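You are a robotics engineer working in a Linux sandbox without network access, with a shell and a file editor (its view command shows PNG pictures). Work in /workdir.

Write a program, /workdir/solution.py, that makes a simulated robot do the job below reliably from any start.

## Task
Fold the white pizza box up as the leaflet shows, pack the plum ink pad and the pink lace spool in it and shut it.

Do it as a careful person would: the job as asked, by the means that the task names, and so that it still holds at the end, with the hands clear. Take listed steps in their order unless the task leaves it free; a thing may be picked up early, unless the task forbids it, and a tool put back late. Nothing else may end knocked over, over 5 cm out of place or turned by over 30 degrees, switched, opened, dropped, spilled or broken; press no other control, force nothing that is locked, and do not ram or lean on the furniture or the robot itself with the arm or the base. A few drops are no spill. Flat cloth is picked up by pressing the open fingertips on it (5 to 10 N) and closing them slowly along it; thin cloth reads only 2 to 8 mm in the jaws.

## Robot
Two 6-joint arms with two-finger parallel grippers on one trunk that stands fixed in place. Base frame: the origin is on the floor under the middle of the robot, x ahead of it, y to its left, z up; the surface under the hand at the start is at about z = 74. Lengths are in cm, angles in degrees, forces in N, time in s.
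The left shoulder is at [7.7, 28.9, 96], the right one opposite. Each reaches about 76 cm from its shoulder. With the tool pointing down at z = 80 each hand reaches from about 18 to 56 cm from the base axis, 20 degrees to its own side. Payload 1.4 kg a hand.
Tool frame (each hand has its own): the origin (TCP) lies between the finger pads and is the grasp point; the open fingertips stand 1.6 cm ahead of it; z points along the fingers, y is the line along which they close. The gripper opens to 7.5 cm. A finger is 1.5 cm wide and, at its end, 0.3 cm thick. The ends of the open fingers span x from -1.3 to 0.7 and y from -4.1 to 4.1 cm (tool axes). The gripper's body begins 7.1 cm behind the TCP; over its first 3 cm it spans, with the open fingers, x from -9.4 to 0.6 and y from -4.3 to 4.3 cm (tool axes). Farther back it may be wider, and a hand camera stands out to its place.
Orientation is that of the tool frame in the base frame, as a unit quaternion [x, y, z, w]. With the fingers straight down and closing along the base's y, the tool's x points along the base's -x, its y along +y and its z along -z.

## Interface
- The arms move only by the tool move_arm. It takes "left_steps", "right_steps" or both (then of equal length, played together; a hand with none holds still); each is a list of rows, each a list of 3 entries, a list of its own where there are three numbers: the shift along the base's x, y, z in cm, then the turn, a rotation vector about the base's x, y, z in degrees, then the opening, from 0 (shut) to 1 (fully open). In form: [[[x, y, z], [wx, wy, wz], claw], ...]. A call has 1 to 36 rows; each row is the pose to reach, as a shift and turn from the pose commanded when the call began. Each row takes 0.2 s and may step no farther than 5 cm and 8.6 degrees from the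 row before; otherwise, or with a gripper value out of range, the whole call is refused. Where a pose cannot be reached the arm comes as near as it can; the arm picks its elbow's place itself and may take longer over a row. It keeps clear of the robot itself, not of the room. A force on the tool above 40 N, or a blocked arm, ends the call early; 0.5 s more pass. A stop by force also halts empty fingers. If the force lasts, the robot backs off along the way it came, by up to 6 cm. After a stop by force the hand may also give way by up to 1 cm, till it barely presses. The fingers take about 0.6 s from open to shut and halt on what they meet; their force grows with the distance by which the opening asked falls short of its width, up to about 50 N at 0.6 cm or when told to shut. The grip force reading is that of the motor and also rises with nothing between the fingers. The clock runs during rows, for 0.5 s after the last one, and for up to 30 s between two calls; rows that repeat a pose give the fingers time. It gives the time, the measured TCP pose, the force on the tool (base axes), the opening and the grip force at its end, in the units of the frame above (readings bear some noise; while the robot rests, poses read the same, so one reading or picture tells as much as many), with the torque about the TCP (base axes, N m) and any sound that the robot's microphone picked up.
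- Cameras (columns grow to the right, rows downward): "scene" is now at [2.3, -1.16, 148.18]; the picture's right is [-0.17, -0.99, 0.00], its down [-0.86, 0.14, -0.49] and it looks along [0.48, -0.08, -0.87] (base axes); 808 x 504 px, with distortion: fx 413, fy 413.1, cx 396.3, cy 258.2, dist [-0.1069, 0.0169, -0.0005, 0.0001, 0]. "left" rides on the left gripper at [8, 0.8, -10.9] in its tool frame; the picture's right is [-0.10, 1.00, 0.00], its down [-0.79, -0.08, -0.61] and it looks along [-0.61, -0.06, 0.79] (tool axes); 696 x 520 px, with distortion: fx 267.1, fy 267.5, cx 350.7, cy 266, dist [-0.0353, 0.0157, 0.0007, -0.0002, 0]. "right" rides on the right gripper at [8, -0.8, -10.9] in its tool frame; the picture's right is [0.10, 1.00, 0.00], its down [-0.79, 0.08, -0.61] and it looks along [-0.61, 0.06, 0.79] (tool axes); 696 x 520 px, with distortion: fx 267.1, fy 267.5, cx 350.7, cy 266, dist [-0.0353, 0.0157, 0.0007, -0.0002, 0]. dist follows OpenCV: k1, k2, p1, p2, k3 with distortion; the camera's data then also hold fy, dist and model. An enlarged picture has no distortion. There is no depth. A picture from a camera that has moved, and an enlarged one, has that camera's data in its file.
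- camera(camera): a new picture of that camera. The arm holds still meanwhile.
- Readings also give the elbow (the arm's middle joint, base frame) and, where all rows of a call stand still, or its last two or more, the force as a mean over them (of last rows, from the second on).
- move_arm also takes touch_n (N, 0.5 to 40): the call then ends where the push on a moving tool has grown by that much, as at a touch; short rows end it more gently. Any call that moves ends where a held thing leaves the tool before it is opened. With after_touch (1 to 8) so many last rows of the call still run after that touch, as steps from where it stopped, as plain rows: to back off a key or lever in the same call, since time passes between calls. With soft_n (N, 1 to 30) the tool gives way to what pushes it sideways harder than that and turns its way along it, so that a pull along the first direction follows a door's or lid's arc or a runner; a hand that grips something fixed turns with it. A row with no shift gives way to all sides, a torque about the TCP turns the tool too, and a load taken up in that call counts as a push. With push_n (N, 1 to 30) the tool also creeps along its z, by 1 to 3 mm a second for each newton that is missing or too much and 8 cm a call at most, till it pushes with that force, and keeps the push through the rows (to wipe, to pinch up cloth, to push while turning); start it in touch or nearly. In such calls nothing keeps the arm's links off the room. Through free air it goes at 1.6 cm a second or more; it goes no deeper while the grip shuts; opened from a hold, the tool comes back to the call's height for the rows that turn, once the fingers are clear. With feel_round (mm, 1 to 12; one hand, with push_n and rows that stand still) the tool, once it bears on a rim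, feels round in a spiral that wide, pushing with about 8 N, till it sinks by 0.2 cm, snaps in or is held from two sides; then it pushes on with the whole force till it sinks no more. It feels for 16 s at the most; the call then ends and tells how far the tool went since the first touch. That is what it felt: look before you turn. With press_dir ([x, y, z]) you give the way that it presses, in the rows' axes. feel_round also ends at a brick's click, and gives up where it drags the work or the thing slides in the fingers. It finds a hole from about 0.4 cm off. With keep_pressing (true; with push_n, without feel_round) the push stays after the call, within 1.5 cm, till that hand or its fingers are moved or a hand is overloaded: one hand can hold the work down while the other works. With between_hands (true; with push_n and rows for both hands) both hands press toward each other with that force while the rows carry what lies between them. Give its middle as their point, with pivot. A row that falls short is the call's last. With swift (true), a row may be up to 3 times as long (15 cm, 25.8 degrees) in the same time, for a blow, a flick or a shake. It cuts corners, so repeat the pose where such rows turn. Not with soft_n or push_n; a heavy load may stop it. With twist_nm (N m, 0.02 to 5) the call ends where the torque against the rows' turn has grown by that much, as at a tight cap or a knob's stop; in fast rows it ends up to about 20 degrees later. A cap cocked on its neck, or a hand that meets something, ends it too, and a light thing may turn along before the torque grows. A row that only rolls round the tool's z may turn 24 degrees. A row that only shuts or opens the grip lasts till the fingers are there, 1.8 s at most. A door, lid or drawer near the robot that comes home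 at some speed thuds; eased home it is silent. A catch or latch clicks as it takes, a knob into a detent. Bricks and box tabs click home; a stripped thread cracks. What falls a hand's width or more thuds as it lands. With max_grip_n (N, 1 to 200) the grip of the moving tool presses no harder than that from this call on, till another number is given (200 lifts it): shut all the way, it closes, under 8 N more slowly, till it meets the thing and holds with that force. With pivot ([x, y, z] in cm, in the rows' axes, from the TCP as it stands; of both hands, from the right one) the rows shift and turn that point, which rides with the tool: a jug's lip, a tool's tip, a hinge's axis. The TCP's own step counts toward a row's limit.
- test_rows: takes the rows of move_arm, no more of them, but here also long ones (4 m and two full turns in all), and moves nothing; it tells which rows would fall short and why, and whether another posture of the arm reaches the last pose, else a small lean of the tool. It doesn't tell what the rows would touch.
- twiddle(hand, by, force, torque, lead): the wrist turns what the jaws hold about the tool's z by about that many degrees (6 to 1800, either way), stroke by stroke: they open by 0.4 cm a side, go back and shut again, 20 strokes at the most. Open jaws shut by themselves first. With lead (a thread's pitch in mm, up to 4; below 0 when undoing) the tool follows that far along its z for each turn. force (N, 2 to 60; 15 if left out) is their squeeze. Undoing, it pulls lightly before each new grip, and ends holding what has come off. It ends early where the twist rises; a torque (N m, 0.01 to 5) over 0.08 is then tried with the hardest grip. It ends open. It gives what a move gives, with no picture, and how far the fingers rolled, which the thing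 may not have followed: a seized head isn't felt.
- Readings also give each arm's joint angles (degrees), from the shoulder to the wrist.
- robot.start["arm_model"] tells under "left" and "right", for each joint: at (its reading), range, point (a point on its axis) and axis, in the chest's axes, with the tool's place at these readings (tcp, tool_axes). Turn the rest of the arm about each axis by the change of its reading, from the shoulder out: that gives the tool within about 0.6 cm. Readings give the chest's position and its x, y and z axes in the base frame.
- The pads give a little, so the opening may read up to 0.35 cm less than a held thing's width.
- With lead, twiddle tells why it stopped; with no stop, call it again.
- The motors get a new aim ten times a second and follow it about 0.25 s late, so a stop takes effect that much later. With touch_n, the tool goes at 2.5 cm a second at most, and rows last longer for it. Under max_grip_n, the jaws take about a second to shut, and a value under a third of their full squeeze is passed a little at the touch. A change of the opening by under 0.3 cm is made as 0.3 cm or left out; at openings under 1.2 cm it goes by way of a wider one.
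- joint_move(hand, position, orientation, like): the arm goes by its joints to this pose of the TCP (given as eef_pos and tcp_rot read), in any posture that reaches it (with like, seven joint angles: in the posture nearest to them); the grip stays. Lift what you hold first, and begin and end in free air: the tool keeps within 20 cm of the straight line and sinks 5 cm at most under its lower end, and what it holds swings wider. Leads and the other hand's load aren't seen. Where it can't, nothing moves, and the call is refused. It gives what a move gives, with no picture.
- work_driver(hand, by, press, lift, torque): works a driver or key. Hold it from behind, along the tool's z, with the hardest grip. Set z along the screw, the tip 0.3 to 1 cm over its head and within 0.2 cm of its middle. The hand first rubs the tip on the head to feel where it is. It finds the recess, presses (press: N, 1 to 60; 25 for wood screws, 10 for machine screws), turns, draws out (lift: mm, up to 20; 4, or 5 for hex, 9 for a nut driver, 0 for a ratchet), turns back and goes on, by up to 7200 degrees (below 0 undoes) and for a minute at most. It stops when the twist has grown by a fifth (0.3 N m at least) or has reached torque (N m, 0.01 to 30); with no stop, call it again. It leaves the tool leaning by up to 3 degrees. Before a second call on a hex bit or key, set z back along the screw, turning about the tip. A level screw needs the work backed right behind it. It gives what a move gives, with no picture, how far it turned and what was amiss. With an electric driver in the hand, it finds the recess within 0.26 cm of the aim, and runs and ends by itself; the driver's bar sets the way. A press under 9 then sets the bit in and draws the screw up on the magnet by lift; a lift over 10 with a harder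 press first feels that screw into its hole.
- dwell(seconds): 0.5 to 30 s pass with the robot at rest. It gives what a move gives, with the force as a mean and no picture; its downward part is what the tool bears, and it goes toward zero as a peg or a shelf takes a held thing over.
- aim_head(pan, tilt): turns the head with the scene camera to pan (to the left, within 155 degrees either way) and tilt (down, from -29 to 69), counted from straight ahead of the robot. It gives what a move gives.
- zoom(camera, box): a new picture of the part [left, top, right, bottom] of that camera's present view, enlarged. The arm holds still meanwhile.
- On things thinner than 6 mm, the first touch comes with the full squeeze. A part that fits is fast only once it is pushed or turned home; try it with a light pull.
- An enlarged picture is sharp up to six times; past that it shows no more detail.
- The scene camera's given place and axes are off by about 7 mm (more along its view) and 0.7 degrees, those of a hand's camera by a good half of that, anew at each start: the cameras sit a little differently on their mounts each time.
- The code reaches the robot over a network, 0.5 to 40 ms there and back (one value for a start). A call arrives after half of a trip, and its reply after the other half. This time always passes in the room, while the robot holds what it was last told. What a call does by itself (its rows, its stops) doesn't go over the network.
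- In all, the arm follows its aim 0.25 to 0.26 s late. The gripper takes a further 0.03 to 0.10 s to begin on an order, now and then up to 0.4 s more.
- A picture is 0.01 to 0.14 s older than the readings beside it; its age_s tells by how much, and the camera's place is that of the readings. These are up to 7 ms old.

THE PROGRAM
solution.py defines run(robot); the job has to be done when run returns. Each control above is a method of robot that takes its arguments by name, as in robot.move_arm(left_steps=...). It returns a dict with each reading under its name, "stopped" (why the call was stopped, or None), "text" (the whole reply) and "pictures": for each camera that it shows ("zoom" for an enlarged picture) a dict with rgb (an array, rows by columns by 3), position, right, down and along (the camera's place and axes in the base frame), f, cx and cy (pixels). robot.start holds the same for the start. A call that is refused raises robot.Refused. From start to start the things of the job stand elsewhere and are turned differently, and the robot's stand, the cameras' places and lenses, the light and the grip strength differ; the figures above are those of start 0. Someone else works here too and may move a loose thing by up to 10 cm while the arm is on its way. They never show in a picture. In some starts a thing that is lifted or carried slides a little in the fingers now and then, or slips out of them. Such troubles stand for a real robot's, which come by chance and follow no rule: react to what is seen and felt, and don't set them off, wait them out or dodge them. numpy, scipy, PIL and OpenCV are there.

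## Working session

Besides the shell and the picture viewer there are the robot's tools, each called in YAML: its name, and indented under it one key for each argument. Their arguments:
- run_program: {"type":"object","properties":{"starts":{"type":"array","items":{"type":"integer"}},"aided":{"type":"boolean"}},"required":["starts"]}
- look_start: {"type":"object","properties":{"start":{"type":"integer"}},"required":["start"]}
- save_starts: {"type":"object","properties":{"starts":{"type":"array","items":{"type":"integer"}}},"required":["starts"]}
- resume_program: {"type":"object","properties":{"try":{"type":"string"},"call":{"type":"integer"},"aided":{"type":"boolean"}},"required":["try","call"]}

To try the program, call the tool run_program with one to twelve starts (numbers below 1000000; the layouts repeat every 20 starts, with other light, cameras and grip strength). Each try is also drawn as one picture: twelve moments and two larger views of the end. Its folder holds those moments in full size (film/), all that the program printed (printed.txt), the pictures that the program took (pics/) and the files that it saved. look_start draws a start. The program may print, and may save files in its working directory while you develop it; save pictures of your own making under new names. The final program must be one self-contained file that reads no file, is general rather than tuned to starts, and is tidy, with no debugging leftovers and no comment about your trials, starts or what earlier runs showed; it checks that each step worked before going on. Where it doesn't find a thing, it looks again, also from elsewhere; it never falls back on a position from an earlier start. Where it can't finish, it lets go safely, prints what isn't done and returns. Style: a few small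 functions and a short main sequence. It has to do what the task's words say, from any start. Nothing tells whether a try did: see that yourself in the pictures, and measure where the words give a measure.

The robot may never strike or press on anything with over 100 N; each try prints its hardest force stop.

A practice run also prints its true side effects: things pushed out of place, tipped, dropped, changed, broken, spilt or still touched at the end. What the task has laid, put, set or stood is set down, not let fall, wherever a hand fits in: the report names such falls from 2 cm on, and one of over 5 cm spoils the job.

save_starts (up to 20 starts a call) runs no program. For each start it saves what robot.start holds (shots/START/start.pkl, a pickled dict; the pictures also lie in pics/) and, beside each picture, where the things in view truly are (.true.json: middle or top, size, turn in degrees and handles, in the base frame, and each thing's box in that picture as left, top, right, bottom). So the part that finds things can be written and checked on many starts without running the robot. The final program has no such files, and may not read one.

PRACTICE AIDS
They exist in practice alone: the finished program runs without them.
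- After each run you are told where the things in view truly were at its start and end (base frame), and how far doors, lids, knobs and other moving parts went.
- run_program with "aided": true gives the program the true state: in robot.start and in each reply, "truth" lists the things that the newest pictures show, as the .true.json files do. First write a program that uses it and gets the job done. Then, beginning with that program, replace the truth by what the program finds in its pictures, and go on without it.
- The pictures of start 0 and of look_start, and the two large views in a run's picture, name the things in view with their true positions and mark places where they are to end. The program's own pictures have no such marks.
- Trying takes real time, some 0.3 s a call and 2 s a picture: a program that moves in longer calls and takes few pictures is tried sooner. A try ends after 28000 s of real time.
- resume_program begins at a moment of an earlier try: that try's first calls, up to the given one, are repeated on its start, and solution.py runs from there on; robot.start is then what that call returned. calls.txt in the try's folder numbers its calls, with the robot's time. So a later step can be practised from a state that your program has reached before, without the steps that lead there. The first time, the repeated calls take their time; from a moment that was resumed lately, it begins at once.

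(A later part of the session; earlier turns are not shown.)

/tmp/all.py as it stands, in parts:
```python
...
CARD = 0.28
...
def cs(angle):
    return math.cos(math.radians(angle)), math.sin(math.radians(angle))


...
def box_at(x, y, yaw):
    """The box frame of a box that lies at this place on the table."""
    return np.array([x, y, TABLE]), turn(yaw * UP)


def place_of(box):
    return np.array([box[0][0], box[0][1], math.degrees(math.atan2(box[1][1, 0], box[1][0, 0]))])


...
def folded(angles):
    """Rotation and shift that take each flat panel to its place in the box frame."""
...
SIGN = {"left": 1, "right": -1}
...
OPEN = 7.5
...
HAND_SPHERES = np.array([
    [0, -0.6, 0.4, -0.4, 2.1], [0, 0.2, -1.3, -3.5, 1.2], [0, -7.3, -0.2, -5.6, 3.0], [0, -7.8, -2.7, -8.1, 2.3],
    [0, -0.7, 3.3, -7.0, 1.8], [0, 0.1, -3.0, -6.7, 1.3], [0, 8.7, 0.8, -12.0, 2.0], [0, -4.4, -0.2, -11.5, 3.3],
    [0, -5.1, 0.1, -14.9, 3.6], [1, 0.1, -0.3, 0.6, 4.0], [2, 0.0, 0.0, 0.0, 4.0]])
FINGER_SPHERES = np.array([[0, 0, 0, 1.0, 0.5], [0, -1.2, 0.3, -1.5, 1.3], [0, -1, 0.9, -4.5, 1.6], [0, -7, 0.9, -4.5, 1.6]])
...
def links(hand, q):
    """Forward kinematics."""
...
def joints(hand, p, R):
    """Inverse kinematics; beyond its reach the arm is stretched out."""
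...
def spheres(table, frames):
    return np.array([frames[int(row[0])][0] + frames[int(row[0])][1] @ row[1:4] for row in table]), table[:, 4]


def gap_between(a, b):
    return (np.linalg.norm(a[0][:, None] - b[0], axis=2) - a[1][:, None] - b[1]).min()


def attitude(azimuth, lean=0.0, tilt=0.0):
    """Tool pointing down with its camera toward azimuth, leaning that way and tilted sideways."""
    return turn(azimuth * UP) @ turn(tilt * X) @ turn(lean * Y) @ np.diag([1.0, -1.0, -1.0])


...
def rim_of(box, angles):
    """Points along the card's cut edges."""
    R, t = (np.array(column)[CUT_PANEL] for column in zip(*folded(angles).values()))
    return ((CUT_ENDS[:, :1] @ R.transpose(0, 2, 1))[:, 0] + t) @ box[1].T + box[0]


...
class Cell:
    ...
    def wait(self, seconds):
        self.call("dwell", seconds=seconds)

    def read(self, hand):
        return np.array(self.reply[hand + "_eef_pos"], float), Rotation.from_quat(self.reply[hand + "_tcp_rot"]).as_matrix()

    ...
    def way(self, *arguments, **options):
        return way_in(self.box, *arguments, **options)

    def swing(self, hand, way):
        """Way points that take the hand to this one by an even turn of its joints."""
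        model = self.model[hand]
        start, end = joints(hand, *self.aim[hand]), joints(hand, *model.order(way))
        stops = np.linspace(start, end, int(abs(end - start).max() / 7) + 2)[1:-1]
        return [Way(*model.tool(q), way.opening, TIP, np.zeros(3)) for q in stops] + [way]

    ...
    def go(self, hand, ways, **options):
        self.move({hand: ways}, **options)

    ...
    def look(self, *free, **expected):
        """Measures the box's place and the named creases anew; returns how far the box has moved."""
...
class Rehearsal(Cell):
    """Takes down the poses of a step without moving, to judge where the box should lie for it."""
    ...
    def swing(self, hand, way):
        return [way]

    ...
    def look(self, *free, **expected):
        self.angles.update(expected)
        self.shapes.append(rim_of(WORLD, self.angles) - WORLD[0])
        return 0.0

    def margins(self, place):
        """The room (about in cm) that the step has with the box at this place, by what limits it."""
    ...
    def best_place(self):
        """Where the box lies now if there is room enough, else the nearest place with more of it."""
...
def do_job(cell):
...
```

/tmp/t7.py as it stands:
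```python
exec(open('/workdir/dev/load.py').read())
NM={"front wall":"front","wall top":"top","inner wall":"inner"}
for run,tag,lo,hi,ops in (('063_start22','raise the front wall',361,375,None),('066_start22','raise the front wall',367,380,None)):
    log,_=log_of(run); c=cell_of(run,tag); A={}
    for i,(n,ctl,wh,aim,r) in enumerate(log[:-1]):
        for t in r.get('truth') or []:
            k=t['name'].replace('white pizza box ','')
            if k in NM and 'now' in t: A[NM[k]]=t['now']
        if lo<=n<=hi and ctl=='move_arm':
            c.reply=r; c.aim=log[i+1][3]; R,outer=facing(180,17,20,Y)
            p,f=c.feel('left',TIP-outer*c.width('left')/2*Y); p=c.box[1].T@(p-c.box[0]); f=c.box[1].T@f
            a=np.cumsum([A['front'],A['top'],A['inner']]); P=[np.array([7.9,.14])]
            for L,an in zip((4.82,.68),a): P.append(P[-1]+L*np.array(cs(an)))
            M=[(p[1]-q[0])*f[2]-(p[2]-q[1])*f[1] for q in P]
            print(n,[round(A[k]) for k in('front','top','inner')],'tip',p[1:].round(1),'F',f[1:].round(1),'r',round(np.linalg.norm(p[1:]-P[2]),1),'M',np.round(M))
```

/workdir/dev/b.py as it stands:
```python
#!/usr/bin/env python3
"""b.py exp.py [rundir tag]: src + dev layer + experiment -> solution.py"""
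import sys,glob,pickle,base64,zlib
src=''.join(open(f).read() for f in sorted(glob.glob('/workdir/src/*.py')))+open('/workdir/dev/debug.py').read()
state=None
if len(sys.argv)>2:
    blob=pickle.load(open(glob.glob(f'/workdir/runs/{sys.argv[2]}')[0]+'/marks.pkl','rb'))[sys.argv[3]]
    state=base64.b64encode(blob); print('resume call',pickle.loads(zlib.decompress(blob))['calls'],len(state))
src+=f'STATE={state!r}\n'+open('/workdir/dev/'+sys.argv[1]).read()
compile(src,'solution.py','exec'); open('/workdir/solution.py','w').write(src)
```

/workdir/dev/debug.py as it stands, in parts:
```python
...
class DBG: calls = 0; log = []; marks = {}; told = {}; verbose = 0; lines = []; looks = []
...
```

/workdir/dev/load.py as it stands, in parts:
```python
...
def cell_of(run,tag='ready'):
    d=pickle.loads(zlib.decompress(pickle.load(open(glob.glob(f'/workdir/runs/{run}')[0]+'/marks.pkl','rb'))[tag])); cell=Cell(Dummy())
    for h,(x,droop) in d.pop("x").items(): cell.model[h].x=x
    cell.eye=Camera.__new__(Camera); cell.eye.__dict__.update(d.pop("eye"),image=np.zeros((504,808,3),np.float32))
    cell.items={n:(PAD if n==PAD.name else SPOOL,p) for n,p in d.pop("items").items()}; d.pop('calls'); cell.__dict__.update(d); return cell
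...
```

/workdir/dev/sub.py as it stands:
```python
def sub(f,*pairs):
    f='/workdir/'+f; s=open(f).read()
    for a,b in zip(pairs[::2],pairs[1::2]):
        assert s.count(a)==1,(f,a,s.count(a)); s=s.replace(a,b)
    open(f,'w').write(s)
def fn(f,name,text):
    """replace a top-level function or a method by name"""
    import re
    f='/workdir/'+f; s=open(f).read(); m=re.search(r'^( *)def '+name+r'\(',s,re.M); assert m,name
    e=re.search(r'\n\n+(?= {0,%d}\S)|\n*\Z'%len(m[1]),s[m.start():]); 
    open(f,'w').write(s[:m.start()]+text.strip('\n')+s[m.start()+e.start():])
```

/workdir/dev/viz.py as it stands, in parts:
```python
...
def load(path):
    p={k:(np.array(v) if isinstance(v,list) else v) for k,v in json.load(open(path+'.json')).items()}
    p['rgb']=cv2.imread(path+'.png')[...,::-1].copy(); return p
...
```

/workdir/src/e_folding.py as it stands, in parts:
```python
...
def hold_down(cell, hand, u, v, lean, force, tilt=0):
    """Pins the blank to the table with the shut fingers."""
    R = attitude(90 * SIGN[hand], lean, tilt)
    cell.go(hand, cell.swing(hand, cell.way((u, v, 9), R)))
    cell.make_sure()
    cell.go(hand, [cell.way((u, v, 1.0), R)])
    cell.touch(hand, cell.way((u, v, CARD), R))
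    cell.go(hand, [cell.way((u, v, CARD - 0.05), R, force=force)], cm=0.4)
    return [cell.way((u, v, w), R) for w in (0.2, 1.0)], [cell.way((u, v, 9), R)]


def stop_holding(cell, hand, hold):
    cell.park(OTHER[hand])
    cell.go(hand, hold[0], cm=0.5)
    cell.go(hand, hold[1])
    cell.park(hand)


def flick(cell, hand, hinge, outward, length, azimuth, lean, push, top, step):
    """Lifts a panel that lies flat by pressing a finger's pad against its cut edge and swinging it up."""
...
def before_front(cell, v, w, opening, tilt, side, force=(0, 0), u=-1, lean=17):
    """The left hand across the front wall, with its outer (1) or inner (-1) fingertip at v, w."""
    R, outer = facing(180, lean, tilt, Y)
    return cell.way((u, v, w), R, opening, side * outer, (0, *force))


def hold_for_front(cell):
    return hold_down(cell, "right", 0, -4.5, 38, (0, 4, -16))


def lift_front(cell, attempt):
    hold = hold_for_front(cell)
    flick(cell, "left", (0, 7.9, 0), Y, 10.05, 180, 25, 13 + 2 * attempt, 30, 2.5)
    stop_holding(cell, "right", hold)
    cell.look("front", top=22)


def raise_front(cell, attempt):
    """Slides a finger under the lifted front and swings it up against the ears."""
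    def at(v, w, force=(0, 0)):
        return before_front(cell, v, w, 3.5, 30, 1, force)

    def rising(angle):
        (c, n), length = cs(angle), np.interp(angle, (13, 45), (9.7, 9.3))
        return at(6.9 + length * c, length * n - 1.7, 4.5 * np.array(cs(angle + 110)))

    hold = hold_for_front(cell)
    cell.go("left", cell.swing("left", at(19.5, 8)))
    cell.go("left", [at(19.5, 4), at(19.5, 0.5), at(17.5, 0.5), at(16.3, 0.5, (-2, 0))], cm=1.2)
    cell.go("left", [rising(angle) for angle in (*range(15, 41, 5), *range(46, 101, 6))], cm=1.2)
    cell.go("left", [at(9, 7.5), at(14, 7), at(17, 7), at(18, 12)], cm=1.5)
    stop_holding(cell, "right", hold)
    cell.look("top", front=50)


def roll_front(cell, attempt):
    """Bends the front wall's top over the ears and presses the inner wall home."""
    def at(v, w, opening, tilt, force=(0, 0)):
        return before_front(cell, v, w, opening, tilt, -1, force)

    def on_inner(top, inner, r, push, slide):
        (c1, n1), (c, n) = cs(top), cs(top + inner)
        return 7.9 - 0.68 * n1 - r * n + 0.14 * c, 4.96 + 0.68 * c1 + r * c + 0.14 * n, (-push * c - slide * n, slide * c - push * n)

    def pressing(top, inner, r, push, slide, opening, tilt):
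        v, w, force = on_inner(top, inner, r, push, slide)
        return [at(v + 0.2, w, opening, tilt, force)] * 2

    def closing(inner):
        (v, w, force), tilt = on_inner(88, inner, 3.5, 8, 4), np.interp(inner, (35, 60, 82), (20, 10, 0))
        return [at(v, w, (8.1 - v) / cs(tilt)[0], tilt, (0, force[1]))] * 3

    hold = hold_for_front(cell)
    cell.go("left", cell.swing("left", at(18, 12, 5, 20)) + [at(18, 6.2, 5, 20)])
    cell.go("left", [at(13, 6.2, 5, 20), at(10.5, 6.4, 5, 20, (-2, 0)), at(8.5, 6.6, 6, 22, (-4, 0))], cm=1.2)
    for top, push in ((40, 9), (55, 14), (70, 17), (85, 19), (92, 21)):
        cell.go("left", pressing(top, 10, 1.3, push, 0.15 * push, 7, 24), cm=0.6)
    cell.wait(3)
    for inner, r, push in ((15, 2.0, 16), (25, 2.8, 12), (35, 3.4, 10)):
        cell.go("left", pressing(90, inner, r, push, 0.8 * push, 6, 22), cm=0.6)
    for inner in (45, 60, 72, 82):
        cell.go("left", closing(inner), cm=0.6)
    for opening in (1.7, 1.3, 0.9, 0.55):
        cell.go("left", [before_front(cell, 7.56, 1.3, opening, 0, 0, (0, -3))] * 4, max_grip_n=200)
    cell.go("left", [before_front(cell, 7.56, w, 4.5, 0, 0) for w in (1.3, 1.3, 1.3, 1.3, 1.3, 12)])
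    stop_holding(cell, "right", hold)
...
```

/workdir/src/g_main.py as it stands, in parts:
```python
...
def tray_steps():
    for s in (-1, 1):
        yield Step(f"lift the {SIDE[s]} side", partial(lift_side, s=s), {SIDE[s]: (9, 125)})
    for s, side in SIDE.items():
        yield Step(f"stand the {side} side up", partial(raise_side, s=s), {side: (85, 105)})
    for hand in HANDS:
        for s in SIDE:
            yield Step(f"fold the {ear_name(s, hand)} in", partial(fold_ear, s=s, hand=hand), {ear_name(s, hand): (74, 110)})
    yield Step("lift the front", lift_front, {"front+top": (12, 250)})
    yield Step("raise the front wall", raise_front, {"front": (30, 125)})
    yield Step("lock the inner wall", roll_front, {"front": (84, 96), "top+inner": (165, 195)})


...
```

```bash
cd /workdir
cat > /tmp/e.py <<'E'
exec(open('/workdir/dev/sub.py').read())
f='src/e_folding.py'
sub(f,'''def hold_for_front(cell):
    return hold_down(cell, "right", 0, -4.5, 38, (0, 4, -16))
''','''def outside_front(panel, v, **angles):
    """Where (v, w) a point on the underside of the flat front gets to."""
    R, t = folded(angles)[panel]
    return (R @ (0, v, -CARD / 2) + t)[1:]
''')
fn(f,'lift_front','''
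def lift_front(cell, attempt):
    hold = hold_down(cell, "right", 0, -4.5, 38, (0, 4, -16))
    flick(cell, "left", (0, 12.72, 0), Y, 5.23, 180, 25, 12 + attempt, 44 + 4 * attempt, 4)
    stop_holding(cell, "right", hold)
    cell.look(top=15)
''')
fn(f,'raise_front','''
def raise_front(cell, attempt):
    """Slides a finger under the lifted front, stands the wall up and bends its top over the ears.

    The fingertip pushes right next to the top, or else the inner wall's crease would give instead.
    """
    def at(v, w, tilt=62, force=(0, 0)):
        return before_front(cell, v, w, 5.5, tilt, 1, force, lean=12)

    def pushing(front, top, force):
        return at(*outside_front("inner", 14.05, front=front, top=top, inner=12), np.interp(front, (20, 80), (62, 45)), force)

    def rising(front):
        moment = min(np.interp(front, (0, 13, 40, 90), (0, 29, 40, 44)), 8 + (front - start) * (3 if start < 10 else 1))
        return pushing(front, top, moment / 6.2 * np.array(cs(front + 100)))

    start, top = max(cell.angles["front"], 0), 10
    v, w = outside_front("inner", 14.05, front=start, top=top)
    hold = hold_down(cell, "right", HU, HV, HL, (0, 4, -16))
    cell.go("left", cell.swing("left", at(20.5, 8)) + [at(20.5, w + 1.5)])
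    cell.go("left", [at(20.5, w), at(v, w, force=(-1, 0))], cm=1)
    cell.go("left", [rising(front) for front in np.linspace(start + 4, 91, 16)], cm=1)
    for angle, force in ((20, (-11, -3)), (35, (-12, -6)), (50, (-11, -9)), (65, (-10, -12)), (80, (-8, -15)), (94, (-7, -17))):
        cell.go("left", [pushing(91, angle, force)] * 2, cm=0.8)
    cell.wait(5)
    cell.go("left", [pushing(88, 60, (-4, -2)), pushing(70, 50, (-1, 0)), pushing(45, 45, (0, 0)), at(13.5, 6, 45), at(17, 11, 45)], cm=1.2)
    stop_holding(cell, "right", hold)
    cell.look("inner", front=48, top=50)
''')
fn(f,'roll_front','''
def roll_front(cell, attempt):
    """One finger holds the front wall upright; the other presses its top down and the inner wall home."""
    def rising(front, out=0.0, push=0.0):
        point = outside_front("front", 11.9, front=front) + out * np.array(cs(35))
        return before_front(cell, *point, OPEN, 48, 1, push * np.array(cs(front + 100)), lean=12)

    def astride(w, opening, tilt, down):
        return before_front(cell, 8.04, w, opening, tilt, 1, (-9, -down), lean=12)

    start = min(cell.angles["front"], 85)
    hold = hold_down(cell, "right", 0, -4.5, 38, (0, 4, -16))
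    cell.go("left", cell.swing("left", rising(start, 9)) + [rising(start, 1)])
    cell.go("left", [rising(start + share * (91 - start), push=11 * share) for share in np.linspace(0, 1, 7)], cm=1)
    cell.go("left", [astride(4.15, opening, 45, 2) for opening in (6.5, 5.5, 4.5, 3.5, 2.6, 2.6)], max_grip_n=200)
    for stop in ((4.15, 2.1, 37, 8), (4.15, 1.75, 28, 14), (4.15, 1.75, 24, 16), (4.15, 2.6, 16, 12), (4.15, 3.5, 8, 8), (4.1, 4.2, 0, 7),
                 (3.3, 3.85, 0, 10), (2.55, 3.3, 0, 10), (2.0, 2.6, 0, 9), (1.6, 1.85, 0, 8), (1.35, 1.3, 0, 7), (1.2, 0.9, 0, 6), (1.2, 0.55, 0, 0)):
        cell.go("left", [astride(*stop)] * 3, cm=0.8, deg=4)
    cell.go("left", [before_front(cell, 8.4, w, opening, tilt, 1, lean=12) for w, opening, tilt in
                     ((1.3, 2, 0), (1.3, 3.5, 3), (1.6, 5, 6), (2, 6, 10), (4, 6, 20), (6.5, 6, 25), (12, 6, 25))], cm=1.5)
    stop_holding(cell, "right", hold)
    cell.look(front=90, top=80, inner=100, far=89, near=89)
''')
sub(f,'def lift_front(','HU, HV, HL = -3, -1, 45\n\n\ndef lift_front(')
sub('src/g_main.py','{"front+top": (12, 250)}','{"front+top": (8, 250)}','{"front": (30, 125)}','{"front": (30, 125), "top+inner": (40, 200)}')
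E
python3 /tmp/e.py; cat /tmp/t2.py; cat > /tmp/t8.py <<'E'
exec(open('/workdir/dev/load.py').read())
c=cell_of('066_start22','fold the near back ear in'); print(place_of(c.box))
def show(name,act):
    r=Rehearsal(c,partial(act,attempt=0)); p=r.best_place()
    print(name,'here',{k:round(v,1) for k,v in r.margins(place_of(c.box)).items()},'best',p,{k:round(v,1) for k,v in r.margins(p).items()})
show('lift',lift_front); c.angles['top']=15
for HU,HV,HL in ((0,-4.5,38),(0,-1,38),(0,-1,48),(-3,-1,45),(-4,0,45),(-4,1,50),(3,-1,45)): show(f'raise {HU,HV,HL}',raise_front)
c.angles.update(front=48,top=50,inner=15); show('roll',roll_front)
E
python3 /tmp/t8.py
```

```text
exec(open('/workdir/dev/load.py').read())
c=Cell(Dummy()); c.distances=np.full(GRID.shape[:2],50.0)
for st,a in states():
    c.angles=a; r=Rehearsal(c,partial(st.act,attempt=0))
    print(st.what[:26].ljust(26),*(' '.join(f'{v:5.1f}' for k,v in r.margins(np.array(p,float)).items() if k in('joints','trunk','arms'))+' |' for p in ((40,6,0),(37,3,0),(34,3,0),(44,6,0),(47,8,0))))
[36.2   2.63 -3.6 ]
lift here {'table': np.float64(22.9), 'things': np.float64(4.5), 'joints': np.float64(4.8), 'trunk': np.float64(5.7), 'arms': np.float64(8.6)} best [36.2   2.63 -3.6 ] {'table': np.float64(22.9), 'things': np.float64(4.5), 'joints': np.float64(4.8), 'trunk': np.float64(5.7), 'arms': np.float64(8.6)}
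raise (0, -4.5, 38) here {'table': np.float64(22.9), 'things': np.float64(0.9), 'joints': np.float64(5.6), 'trunk': np.float64(6.6), 'arms': np.float64(2.7)} best [36.2  -2.92 -3.6 ] {'table': np.float64(22.9), 'things': np.float64(4.3), 'joints': np.float64(5.4), 'trunk': np.float64(6.5), 'arms': np.float64(2.7)}
raise (0, -1, 38) here {'table': np.float64(22.9), 'things': np.float64(0.9), 'joints': np.float64(5.6), 'trunk': np.float64(6.6), 'arms': np.float64(-0.8)} best [36.2   2.63 -3.6 ] {'table': np.float64(22.9), 'things': np.float64(0.9), 'joints': np.float64(5.6), 'trunk': np.float64(6.6), 'arms': np.float64(-0.8)}
raise (0, -1, 48) here {'table': np.float64(22.9), 'things': np.float64(0.9), 'joints': np.float64(5.6), 'trunk': np.float64(6.6), 'arms': np.float64(0.9)} best [36.2   2.63 -3.6 ] {'table': np.float64(22.9), 'things': np.float64(0.9), 'joints': np.float64(5.6), 'trunk': np.float64(6.6), 'arms': np.float64(0.9)}
raise (-3, -1, 45) here {'table': np.float64(22.9), 'things': np.float64(0.9), 'joints': np.float64(5.6), 'trunk': np.float64(6.6), 'arms': np.float64(0.7)} best [36.2   2.63 -3.6 ] {'table': np.float64(22.9), 'things': np.float64(0.9), 'joints': np.float64(5.6), 'trunk': np.float64(6.6), 'arms': np.float64(0.7)}
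raise (-4, 0, 45) here {'table': np.float64(22.9), 'things': np.float64(0.9), 'joints': np.float64(5.6), 'trunk': np.float64(6.6), 'arms': np.float64(0.7)} best [36.2   2.63 -3.6 ] {'table': np.float64(22.9), 'things': np.float64(0.9), 'joints': np.float64(5.6), 'trunk': np.float64(6.6), 'arms': np.float64(0.7)}
raise (-4, 1, 50) here {'table': np.float64(22.9), 'things': np.float64(0.9), 'joints': np.float64(5.5), 'trunk': np.float64(6.6), 'arms': np.float64(0.6)} best [36.2   2.63 -3.6 ] {'table': np.float64(22.9), 'things': np.float64(0.9), 'joints': np.float64(5.5), 'trunk': np.float64(6.6), 'arms': np.float64(0.6)}
raise (3, -1, 45) here {'table': np.float64(22.9), 'things': np.float64(0.9), 'joints': np.float64(5.6), 'trunk': np.float64(6.6), 'arms': np.float64(1.3)} best [36.2  -1.87 -3.6 ] {'table': np.float64(22.9), 'things': np.float64(3.3), 'joints': np.float64(5.4), 'trunk': np.float64(6.5), 'arms': np.float64(1.3)}
roll here {'table': np.float64(22.9), 'things': np.float64(4.5), 'joints': np.float64(5.6), 'trunk': np.float64(6.8), 'arms': np.float64(1.2)} best [36.2   2.63 -3.6 ] {'table': np.float64(22.9), 'things': np.float64(4.5), 'joints': np.float64(5.6), 'trunk': np.float64(6.8), 'arms': np.float64(1.2)}
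```

```bash
cd /workdir && cat > /tmp/t8.py <<'E'
exec(open('/workdir/dev/load.py').read())
c=cell_of('066_start22','fold the near back ear in'); c.box=box_at(38,0,0)
def hold_down(cell, hand, u, v, lean, force, tilt=0):
    R = attitude(*ATT); u,v=UV
    cell.go(hand, [cell.way((u, v, CARD - 0.05), R, force=force)], cm=0.4)
    return [cell.way((u, v, w), R) for w in (0.2, 1.0)], [cell.way((u, v, 9), R)]
rim=rim_of(c.box,c.angles); rim=rim[rim[:,2]>77]
out=[]
for az in (-90,-115,-140,-165):
  for lean in (20,30,40,48):
    for tilt in (-30,-20,-10,0,10,20,30):
      for UV in ((0,0),):
        ATT=(az,lean,tilt); w=c.way((*UV,CARD),attitude(*ATT)); fr=links('right',joints('right',w.p,w.R)).frames
        fingers = np.vstack([FINGER_SPHERES * [1, 1, side, 1, 1] for side in (1, -1)])
        tray=gap_between(spheres(np.vstack([HAND_SPHERES,fingers]),fr),(rim,np.zeros(len(rim))))
        c.angles.update(front=0,top=15,inner=0); m=Rehearsal(c,partial(raise_front,attempt=0)).margins(place_of(c.box))
        c.angles.update(front=48,top=50,inner=15); m2=Rehearsal(c,partial(roll_front,attempt=0)).margins(place_of(c.box))
        out.append((round(min(m['arms'],tray,m['joints']),1),ATT,round(tray,1),round(m['arms'],1),round(m2['arms'],1),round(m['joints'],1),round(m['trunk'],1),np.round(-attitude(*ATT)[:,2],2)))
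for o in sorted(out,key=lambda o:-o[0])[:14]: print(*o)
E
python3 /tmp/t8.py
```

```text
1.7 (-140, 40, -30) 1.7 2.4 0.6 5.3 7.4 [-0.25 -0.71  0.66]
1.3 (-140, 30, -30) 1.3 1.9 -0.3 5.3 7.4 [-0.1  -0.65  0.75]
1.3 (-140, 48, -30) 1.3 2.5 0.9 5.1 5.8 [-0.35 -0.73  0.58]
1.3 (-165, 20, -30) 1.3 2.6 -0.9 5.3 7.4 [-0.21 -0.54  0.81]
1.2 (-165, 30, -20) 1.9 1.2 -0.4 5.3 5.0 [-0.41 -0.42  0.81]
1.1 (-90, 48, -30) 1.1 1.9 -0.8 5.3 7.4 [ 0.33 -0.74  0.58]
1.1 (-140, 48, -20) 1.1 1.7 0.5 5.0 5.0 [-0.42 -0.65  0.63]
1.0 (-165, 20, -20) 2.1 1.0 -2.4 5.3 7.4 [-0.25 -0.4   0.88]
1.0 (-165, 40, -20) 1.1 1.0 -0.3 5.3 2.9 [-0.55 -0.42  0.72]
0.9 (-90, 48, -20) 0.9 1.2 -0.8 5.3 7.4 [ 0.23 -0.74  0.63]
0.9 (-165, 30, -30) 0.9 2.8 0.2 5.3 5.3 [-0.37 -0.55  0.75]
0.8 (-90, 40, -30) 1.6 0.8 -1.4 5.3 7.4 [ 0.38 -0.64  0.66]
0.8 (-140, 20, -30) 0.8 1.8 -2.0 5.3 7.4 [ 0.04 -0.58  0.81]
0.8 (-140, 48, -10) 1.3 0.8 -0.6 4.9 4.4 [-0.49 -0.57  0.66]
```

```bash
cd /workdir && cat > /tmp/e.py <<'E'
exec(open('/workdir/dev/sub.py').read())
f='src/e_folding.py'
sub(f,'HU, HV, HL = -3, -1, 45\n\n\n','','def hold_down(cell, hand, u, v, lean, force, tilt=0):','def hold_down(cell, hand, u, v, lean, force, tilt=0, azimuth=90):','R = attitude(90 * SIGN[hand], lean, tilt)\n','R = attitude(azimuth * SIGN[hand], lean, tilt)\n',
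'hold_down(cell, "right", HU, HV, HL, (0, 4, -16))','hold_down(cell, "right", -0.5, -1, 36, (0, 5, -17), -24, 140)')
E
python3 /tmp/e.py; cat > dev/x2.py <<'E'
def experiment(cell):
    DBG.verbose = 2; DBG.until = "lock"
    global _achieve
    def once(cell, step, shift):
        step.act(cell, attempt=0)
    _achieve = once
    do_job(cell)
E
python3 dev/b.py x2.py 066_start22 "fold the near back ear in"
```

```text
resume call 321 74012
```

resume_program:
  try: "066_start22"
  call: 321
  aided: true

```text
start 22: the program ran to its end; ended at 778 s after 78 calls; force stops 0; side effects: none; picture: runs/067_start22/film.png
truly, at the start (base frame, cm): white pizza box middle [30.9, -10.5, 74.1], turned 155.0 degrees; plum ink pad middle [36.0, 17.7, 74.8], turned -82.0 degrees; white pizza box inside top [30.8, -10.7, 74.3], turned 155.0 degrees; pink lace spool middle [31.5, -50.4, 74.9], turned -100.0 degrees; white pizza box right front ear middle [25.3, 3.6, 74.1], turned to -0.0 degrees (shut 90.0, open 0.0); white pizza box left lid wing middle [31.4, -33.3, 74.1], turned to 0.0 degrees (shut 90.0, open 0.0); white pizza box front wall middle [35.2, -1.2, 74.1], turned to -0.0 degrees (shut 90.0, open 0.0); white pizza box wall top middle [36.4, 1.3, 74.1], turned to -0.0 degrees (shut 90.0, open 0.0); white pizza box right side middle [20.8, -5.9, 74.1], turned to 0.0 degrees (shut 90.0, open 0.0); white pizza box inner wall middle [37.5, 3.8, 74.1], turned to 0.0 degrees (shut 90.0, open 0.0); white pizza box lid middle [22.4, -28.8, 74.1], turned to -0.0 degrees (shut 90.0, open 0.0); white pizza box left back ear middle [36.5, -24.5, 74.1], turned to 0.0 degrees (shut 90.0, open 0.0); white pizza box lid flap middle [18.4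, -37.3, 74.1], turned to 0.0 degrees (shut 90.0, open 0.0); white pizza box back wall middle [26.5, -19.9, 74.1], turned to -0.0 degrees (shut 90.0, open 0.0); white pizza box left front ear middle [45.3, -5.7, 74.1], turned to -0.0 degrees (shut 90.0, open 0.0); white pizza box right back ear middle [16.5, -15.2, 74.1], turned to 0.0 degrees (shut 90.0, open 0.0)
truly, at the end (base frame, cm): white pizza box middle [36.4, 2.3, 74.2], turned 176.0 degrees; plum ink pad middle [34.1, 34.5, 74.8], turned -89.0 degrees; white pizza box inside top [36.4, 2.1, 74.3], turned 176.0 degrees; pink lace spool middle [31.5, -50.4, 74.9], turned -100.0 degrees; white pizza box lid flap middle [34.2, -27.1, 74.2], turned to 0.1 degrees (shut 90.0, open 0.0); pink t-shirt middle [51.5, 40.7, 76.2], its own corners (two of the hem, then the upper outer ends) [[53.8, 35.6, 74.3], [50.9, 41.1, 74.2], [57.7, 43.9, 74.1], [40.0, 36.3, 74.1]], the middle of its top edge [48.0, 45.2, 74.2], 22% lying open; white pizza box lid middle [34.9, -17.8, 74.2], turned to -0.1 degrees (shut 90.0, open 0.0); white pizza box wall top middle [37.2, 13.1, 78.3], turned to 35.4 degrees (shut 90.0, open 0.0); white pizza box right lid wing middle [24.9, -17.4, 74.2], turned to 0.1 degrees (shut 90.0, open 0.0); white pizza box inner wall middle [37.1, 11.0, 79.7], turned to 66.6 degrees (shut 90.0, open 0.0); white pizza box left lid wing middle [44.9, -18.9, 74.2], turned to 0.1 degrees (shut 90.0, open 0.0); white pizza box front wall middle [37.1, 11.6, 76.1], turned to 52.3 degrees (shut 90.0, open 0.0); white pizza box right front ear middle [31.2, 10.5, 76.7], turned to 85.8 degrees (shut 90.0, open 0.0); white pizza box left front ear middle [42.8, 9.6, 76.7], turned to 85.8 degrees (shut 90.0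, open 0.0); kit box leaflet middle [63.6, -23.6, 87.3], turned -78.0 degrees; white pizza box back wall middle [35.7, -8.0, 74.2], turned to 0.0 degrees (shut 90.0, open 0.0)
truly, parts that move: white pizza box right front ear turns from 90 (shut) to 0 (open) degrees: -0 at the start, -36.3 to 143.4 on the way, 85.8 at the end; white pizza box left lid wing turns from 90 (shut) to 0 (open) degrees: 0 at the start, 0 to 0.1 on the way, 0.1 at the end; white pizza box front wall turns from 90 (shut) to 0 (open) degrees: -0 at the start, -2.6 to 91.8 on the way, 52.3 at the end; white pizza box wall top turns from 90 (shut) to 0 (open) degrees: -0 at the start, -0.1 to 63.9 on the way, 35.4 at the end; white pizza box right side turns from 90 (shut) to 0 (open) degrees: 0 at the start, 0 to 148.6 on the way, 88 at the end; white pizza box inner wall turns from 90 (shut) to 0 (open) degrees: 0 at the start, 0 to 117.6 on the way, 66.6 at the end; white pizza box lid turns from 90 (shut) to 0 (open) degrees: -0 at the start, -0.1 to 1.4 on the way, -0.1 at the end; white pizza box left back ear turns from 90 (shut) to 0 (open) degrees: 0 at the start, -39.4 to 143.3 on the way, 83.8 at the end
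front=92
#375 roll_front<once L[-1.01 7.97 6.51]|10 w2.6 [36.7 2.1 -4. 0. ] ffe=106 nfe=107
#376 roll_front<once L[-1.06 7.82 6.25]|12 w2.2 [36.7 2.1 -4. 0. ] top=44 inner=41
#377 roll_front<once L[-1.11 7.67 6.14]|18 w1.9 [36.7 2.1 -4. 0. ] top=53 inner=46
#378 roll_front<once L[-1.16 7.52 6.17]|25 w1.8 [36.7 2.1 -4. 0. ]
#379 roll_front<once L[-1.16 6.82 5.84]|10 w2.6 [36.7 2.1 -4. 0. ] ffe=93 nfe=92 inner=62
#380 roll_front<once L[-1.07 6.06 5.8 ]|12 w3.5 [36.7 2.1 -4. 0. ] inner=58
#381 roll_front<once L[-1.09 5.34 5.54]|13 w4.3 [36.7 2.1 -4. 0. ] inner=60
#382 roll_front<once L[-1.07 5.58 4.89]|12 w3.9 [36.7 2.1 -4. 0. ] nfe=94 top=59 inner=66
#383 roll_front<once L[-1.06 5.84 4.21]|12 w3.4 [36.7 2.1 -4. 0. ] top=63 inner=74
#384 roll_front<once L[-1.09 6.82 3.72]|4 w2.4 [36.7 2.2 -4. 0. ] ffe=90 nfe=90 front=88 inner=92
#384 roll_front<once STOP stopped in row 3 (left hand): the held thing left the tool; the commanded pose is now the measured one []
#385 roll_front<once L[-1.1 6.35 3.44]|15 w2.5 R[-0.23 -5.19 1.53]|22 w0.0 [36.7 2.3 -4. 0. ] ffe=92 nfe=92 front=91
#386 roll_front<once L[-1.16 7.16 3.2 ]|3 w1.7 [36.5 2.3 -4. 0. ] far=88 near=88 ffe=90 nfe=90 inner=106
#386 roll_front<once STOP stopped in row 3 (left hand): the held thing left the tool; the commanded pose is now the measured one []
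#387 roll_front<once L[-1.16 6.76 3.07]|16 w1.8 R[-0.23 -5.03 1.53]|20 w0.0 [36.5 2.3 -4. 0. ] ffe=91 nfe=91 top=61
#388 roll_front<once L[-1.28 7.44 2.97]|2 w1.3 [36.4 2.4 -4. 0. ] ffe=90 nfe=90 inner=113
#388 roll_front<once STOP stopped in row 2 (left hand): the held thing left the tool; the commanded pose is now the measured one []
#389 roll_front<once L[-1.23 6.95 2.84]|14 w1.4 R[-0.21 -4.99 1.53]|19 w0.0 [36.4 2.3 -4. 0. ]
#390 roll_front<once L[-1.18 7.2 2.7 ]|12 w0.9 [36.4 2.3 -4. 0. ] inner=117
#391 roll_front<once L[-1.15 7.21 2.79]|8 w0.9 [36.4 2.3 -4. 0. ]
#392 roll_front<once L[-0.53 6.02 14.45]|3 w6.1 [36.4 2.3 -4. 0. ] ffe=86 nfe=86 front=52 top=35 inner=67
#393 park<stop_holding<roll_fro [36.4 2.3 -4. 0. ]
#395 stop_holding<roll_front<on R[-0.26 -5.15 2.29]|4 w0.0 [36.4 2.3 -4. 0. ]
#396 stop_holding<roll_front<on R[-0.38 -5.2 10.15]|3 w0.0 [36.4 2.3 -4. 0. ]
#397 park<stop_holding<roll_fro [36.4 2.3 -4. 0. ]
#399 look [35.8 2.8 -4. ] [-0.6 0.5 -0. ] fit 0.97 front=57/52 top=7/35 inner=92/67 far=86 near=90
== lock the inner wall #365-399 at [36. 3. -4.] front=57/52 top=7/35 inner=92/67
MARK lock the inner wall 399
ENDED: 
calls 399 real 185s
```

```bash
cd /workdir && cut -c1-170 runs/067*/trace.txt | grep -v "hold_down\|stop_holding\|park" | head -48; sed -i "s/(('063_start22'.*)):/(('067_start22','lift the front',350,358,1),('067_start22','raise the front wall',372,384,-1)):/; s/facing(180,17,20,Y)/facing(180,12,20,Y)/; s/TIP-outer\*/TIP+ops*outer*/" /tmp/t7.py; python3 /tmp/t7.py
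```

```text
#323 look [36.2 2.7 -3.8] [-0.4 0.6 0.2] fit 0.97
touch right 0.05
#329 flick<lift_front<once L[-0.04 14.18 3.08]|3 w6.0 [36.6 2.2 -4. 0. ]
#330 touch<flick<lift_front<onc L[-0.12 14.27 2.21]|4 w6.0 [36.6 2.2 -4. 0. ]
#331 touch<flick<lift_front<onc L[-0.11 14.3 2.17]|8 w6.0 [36.6 2.2 -4. 0. ]
#332 touch<flick<lift_front<onc L[-0.11 14.31 2.11]|15 w6.0 [36.6 2.2 -4. 0. ]
touch left -0.00
#333 flick<lift_front<once L[-0.32 15.89 1.88]|9 w6.0 [36.6 2.2 -4. 0. ]
#334 flick<lift_front<once L[-0.29 14.68 1.98]|14 w6.1 [36.6 2.2 -4. 0. ]
#335 flick<lift_front<once L[-0.17 12.66 5.82]|20 w6.1 [36.6 1.9 -4. 0. ] top=9 inner=43
#336 flick<lift_front<once L[0.01 16.68 12.56]|4 w6.0 [36.6 2. -4. 0. ] top=-0 inner=18
#341 look [36.3 2.5 -4.1] [-0.3 0.5 -0.1] fit 0.97 top=14/-0
== lift the front #321-341 at [36. 2. -4.] front=0/0 top=14/-0
MARK lift the front 341
#343 look [36.2 2.5 -4.3] [-0.4 0.5 -0.3] fit 0.96
touch right -0.07
#350 raise_front<once L[-0.63 20.68 4.92]|4 w5.4 [36.8 2.4 -4. 0. ]
#351 raise_front<once L[-0.75 14.16 3.46]|5 w5.4 [36.8 2.4 -4. 0. ] front=4 top=2 inner=20
#352 raise_front<once L[-0.92 6.27 9.99]|8 w5.4 [36.8 2.4 -4. 0. ] far=86 near=86 ffe=90 nfe=90 front=91 top=13 inner=35
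#353 raise_front<once L[-0.94 5.54 10.24]|6 w5.4 [36.8 2.4 -4. 0. ] ffe=92 nfe=92 top=16 inner=41
#354 raise_front<once L[-1. 5.22 10. ]|7 w5.4 [36.8 2.4 -4. 0. ] top=21 inner=43
#355 raise_front<once L[-1.02 5.02 9.57]|7 w5.4 [36.8 2.4 -4. 0. ] top=27 inner=46
#356 raise_front<once L[-1.02 4.91 9.02]|5 w5.4 [36.8 2.4 -4. 0. ] top=34 inner=50
#357 raise_front<once L[-0.92 5.29 8.09]|7 w5.4 [36.8 2.4 -4. 0. ] ffe=89 nfe=89 front=86 top=49 inner=58
#358 raise_front<once L[-0.95 5.51 7.41]|8 w5.4 [36.8 2.4 -4. 0. ] front=83 top=60 inner=64
#360 raise_front<once L[-0.59 16.22 13.94]|3 w5.4 [36.8 2.4 -4. 0. ] ffe=84 nfe=84 front=39 top=33 inner=35
#365 look [36.3 2.8 -4.3] [-0.4 0.5 -0.3] fit 0.95 inner=122/35 front=29/39 top=99/33
== raise the front wall #341-365 at [36. 3. -4.] front=29/39 top=99/33 inner=122/35
MARK raise the front wall 365
#367 look [36.3 2.8 -4.3] [-0.4 0.5 -0.3] fit 0.93
touch right 0.02
#373 roll_front<once L[-0.63 10.85 6.61]|3 w7.5 [36.8 2.3 -4. 0. ]
#374 roll_front<once L[-0.98 6.49 8.42]|16 w7.5 [36.7 2.3 -4. 0. ] ffe=118 nfe=118 front=92
#375 roll_front<once L[-1.01 7.97 6.51]|10 w2.6 [36.7 2.1 -4. 0. ] ffe=106 nfe=107
#376 roll_front<once L[-1.06 7.82 6.25]|12 w2.2 [36.7 2.1 -4. 0. ] top=44 inner=41
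#377 roll_front<once L[-1.11 7.67 6.14]|18 w1.9 [36.7 2.1 -4. 0. ] top=53 inner=46
#378 roll_front<once L[-1.16 7.52 6.17]|25 w1.8 [36.7 2.1 -4. 0. ]
#379 roll_front<once L[-1.16 6.82 5.84]|10 w2.6 [36.7 2.1 -4. 0. ] ffe=93 nfe=92 inner=62
#380 roll_front<once L[-1.07 6.06 5.8 ]|12 w3.5 [36.7 2.1 -4. 0. ] inner=58
#381 roll_front<once L[-1.09 5.34 5.54]|13 w4.3 [36.7 2.1 -4. 0. ] inner=60
#382 roll_front<once L[-1.07 5.58 4.89]|12 w3.9 [36.7 2.1 -4. 0. ] nfe=94 top=59 inner=66
#383 roll_front<once L[-1.06 5.84 4.21]|12 w3.4 [36.7 2.1 -4. 0. ] top=63 inner=74
#384 roll_front<once L[-1.09 6.82 3.72]|4 w2.4 [36.7 2.2 -4. 0. ] ffe=90 nfe=90 front=88 inner=92
#384 roll_front<once STOP stopped in row 3 (left hand): the held thing left the tool; the commanded pose is now the measured one []
#385 roll_front<once L[-1.1 6.35 3.44]|15 w2.5 R[-0.23 -5.19 1.53]|22 w0.0 [36.7 2.3 -4. 0. ] ffe=92 nfe=92 front=91
#386 roll_front<once L[-1.16 7.16 3.2 ]|3 w1.7 [36.5 2.3 -4. 0. ] far=88 near=88 ffe=90 nfe=90 inner=106
#386 roll_front<once STOP stopped in row 3 (left hand): the held thing left the tool; the commanded pose is now the measured one []
#387 roll_front<once L[-1.16 6.76 3.07]|16 w1.8 R[-0.23 -5.03 1.53]|20 w0.0 [36.5 2.3 -4. 0. ] ffe=91 nfe=91 top=61
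350 [0, 0, 18] tip [20.6  1.8] F [-1.4 -0.7] r 7.3 M [-6. -3. -3.]
351 [4, 2, 20] tip [14.   0.3] F [-1.1 -0.2] r 0.7 M [-1. -0. -0.]
352 [91, 13, 35] tip [7.  6.9] F [-7.5 -4.9] r 1.4 M [55. 19. 13.]
353 [91, 16, 41] tip [6.2 7.1] F [-6.8 -3.3] r 2.1 M [53. 20. 15.]
354 [91, 21, 43] tip [5.9 6.9] F [-6.5 -5. ] r 2.2 M [54. 23. 17.]
355 [91, 27, 46] tip [5.6 6.6] F [-4.3 -6.3] r 2.2 M [42. 21. 17.]
356 [91, 34, 50] tip [5.4 6.1] F [-0.5 -6.1] r 2.1 M [18. 15. 13.]
357 [86, 49, 58] tip [5.9 5.2] F [ 0.9 -6.8] r 1.9 M [ 9. 16. 13.]
358 [83, 60, 64] tip [6.1 4.6] F [ 2.4 -6.5] r 2.0 M [ 1. 16. 14.]
372 [39, 33, 35] tip [35.5 22. ] F [ 0.4 -2. ] r 29.8 M [-64. -55. -54.]
373 [39, 33, 35] tip [7.1 8.4] F [ 0.  -0.6] r 6.5 M [0. 3. 3.]
374 [92, 33, 35] tip [ 3.  10.1] F [-18.2  -2.7] r 6.3 M [194. 106.  95.]
375 [91, 33, 35] tip [6.  6.2] F [-10.5  -2.4] r 1.6 M [68. 18. 11.]
376 [91, 44, 41] tip [6.  5.7] F [-9.4 -7.9] r 1.3 M [67. 21. 12.]
377 [91, 53, 46] tip [6.1 5.3] F [-11.  -16.1] r 1.1 M [86. 31. 18.]
378 [91, 54, 46] tip [6.  5.2] F [-11.8 -19.6] r 1.2 M [97. 38. 22.]
379 [91, 53, 62] tip [5.3 4.7] F [-7.5 -5.5] r 2.1 M [48. 12.  6.]
380 [91, 54, 58] tip [4.4 4.4] F [-8.3 -2.9] r 3.1 M [46.  5.  1.]
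381 [91, 54, 60] tip [3.6 3.9] F [-9.1 -3.6] r 4.0 M [50.  6.  1.]
382 [91, 59, 66] tip [4.  3.3] F [-10.6 -10.3] r 3.8 M [74. 22. 13.]
383 [91, 63, 74] tip [4.5 2.7] F [-10.6 -11.8] r 3.8 M [67. 15.  5.]
384 [88, 64, 92] tip [5.6 2.1] F [0. 0.] r 3.7 M [-0.  0.  0.]
```

```bash
cd /workdir
ls runs/067*/film runs/067*/pics | head -40; python3 - <<'E'
import cv2,glob
fs=sorted(glob.glob('/workdir/runs/067*/film/*.png'))
ims=[cv2.imread(f) for f in fs[-4:]]
print([i.shape for i in ims])
import numpy as np
cv2.imwrite('/tmp/a.png',np.vstack([np.hstack(ims[:2]),np.hstack(ims[2:])]))
E
```

```text
runs/067_start22/film:
00_246s.png
01_279s.png
02_311s.png
03_346s.png
04_385s.png
05_430s.png
06_456s.png
07_510s.png
08_572s.png
09_637s.png
10_709s.png
11_778s.png

runs/067_start22/pics:
374_zoom.json
374_zoom.png
376_zoom.json
376_zoom.png
395_zoom.json
395_zoom.png
398_zoom.json
398_zoom.png
421_zoom.json
421_zoom.png
423_zoom.json
423_zoom.png
456_zoom.json
456_zoom.png
[(400, 640, 3), (400, 640, 3), (400, 640, 3), (400, 640, 3)]
```

View /tmp/a.png

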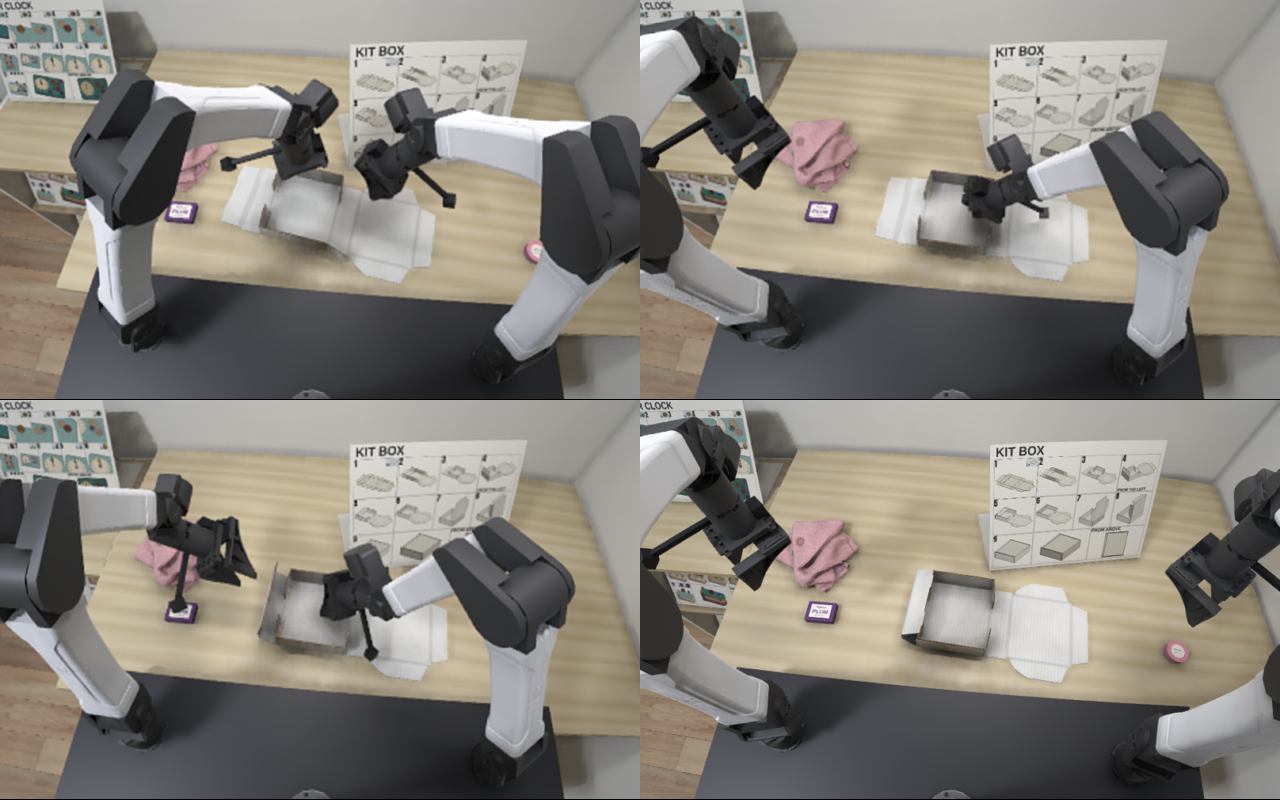

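```bash
cd /workdir && python3 - <<'E'
import cv2,glob,numpy as np
fs=sorted(glob.glob('/workdir/runs/067*/film/*.png'))
a=cv2.imread(fs[-1])[110:250,500:640]; b=cv2.imread(fs[-1])[60:200,30:170]; c=cv2.imread(fs[-2])[70:210,140:280]
d=cv2.imread('start0/pics/000_left.png')[280:520,230:470]
g=lambda i:cv2.resize((255*(i/255.)**0.5).astype(np.uint8),(420,420),interpolation=cv2.INTER_CUBIC)
cv2.imwrite('/tmp/a.png',np.hstack([g(a),g(b),g(c),g(d)]))
E
```

```text
(no output)
```

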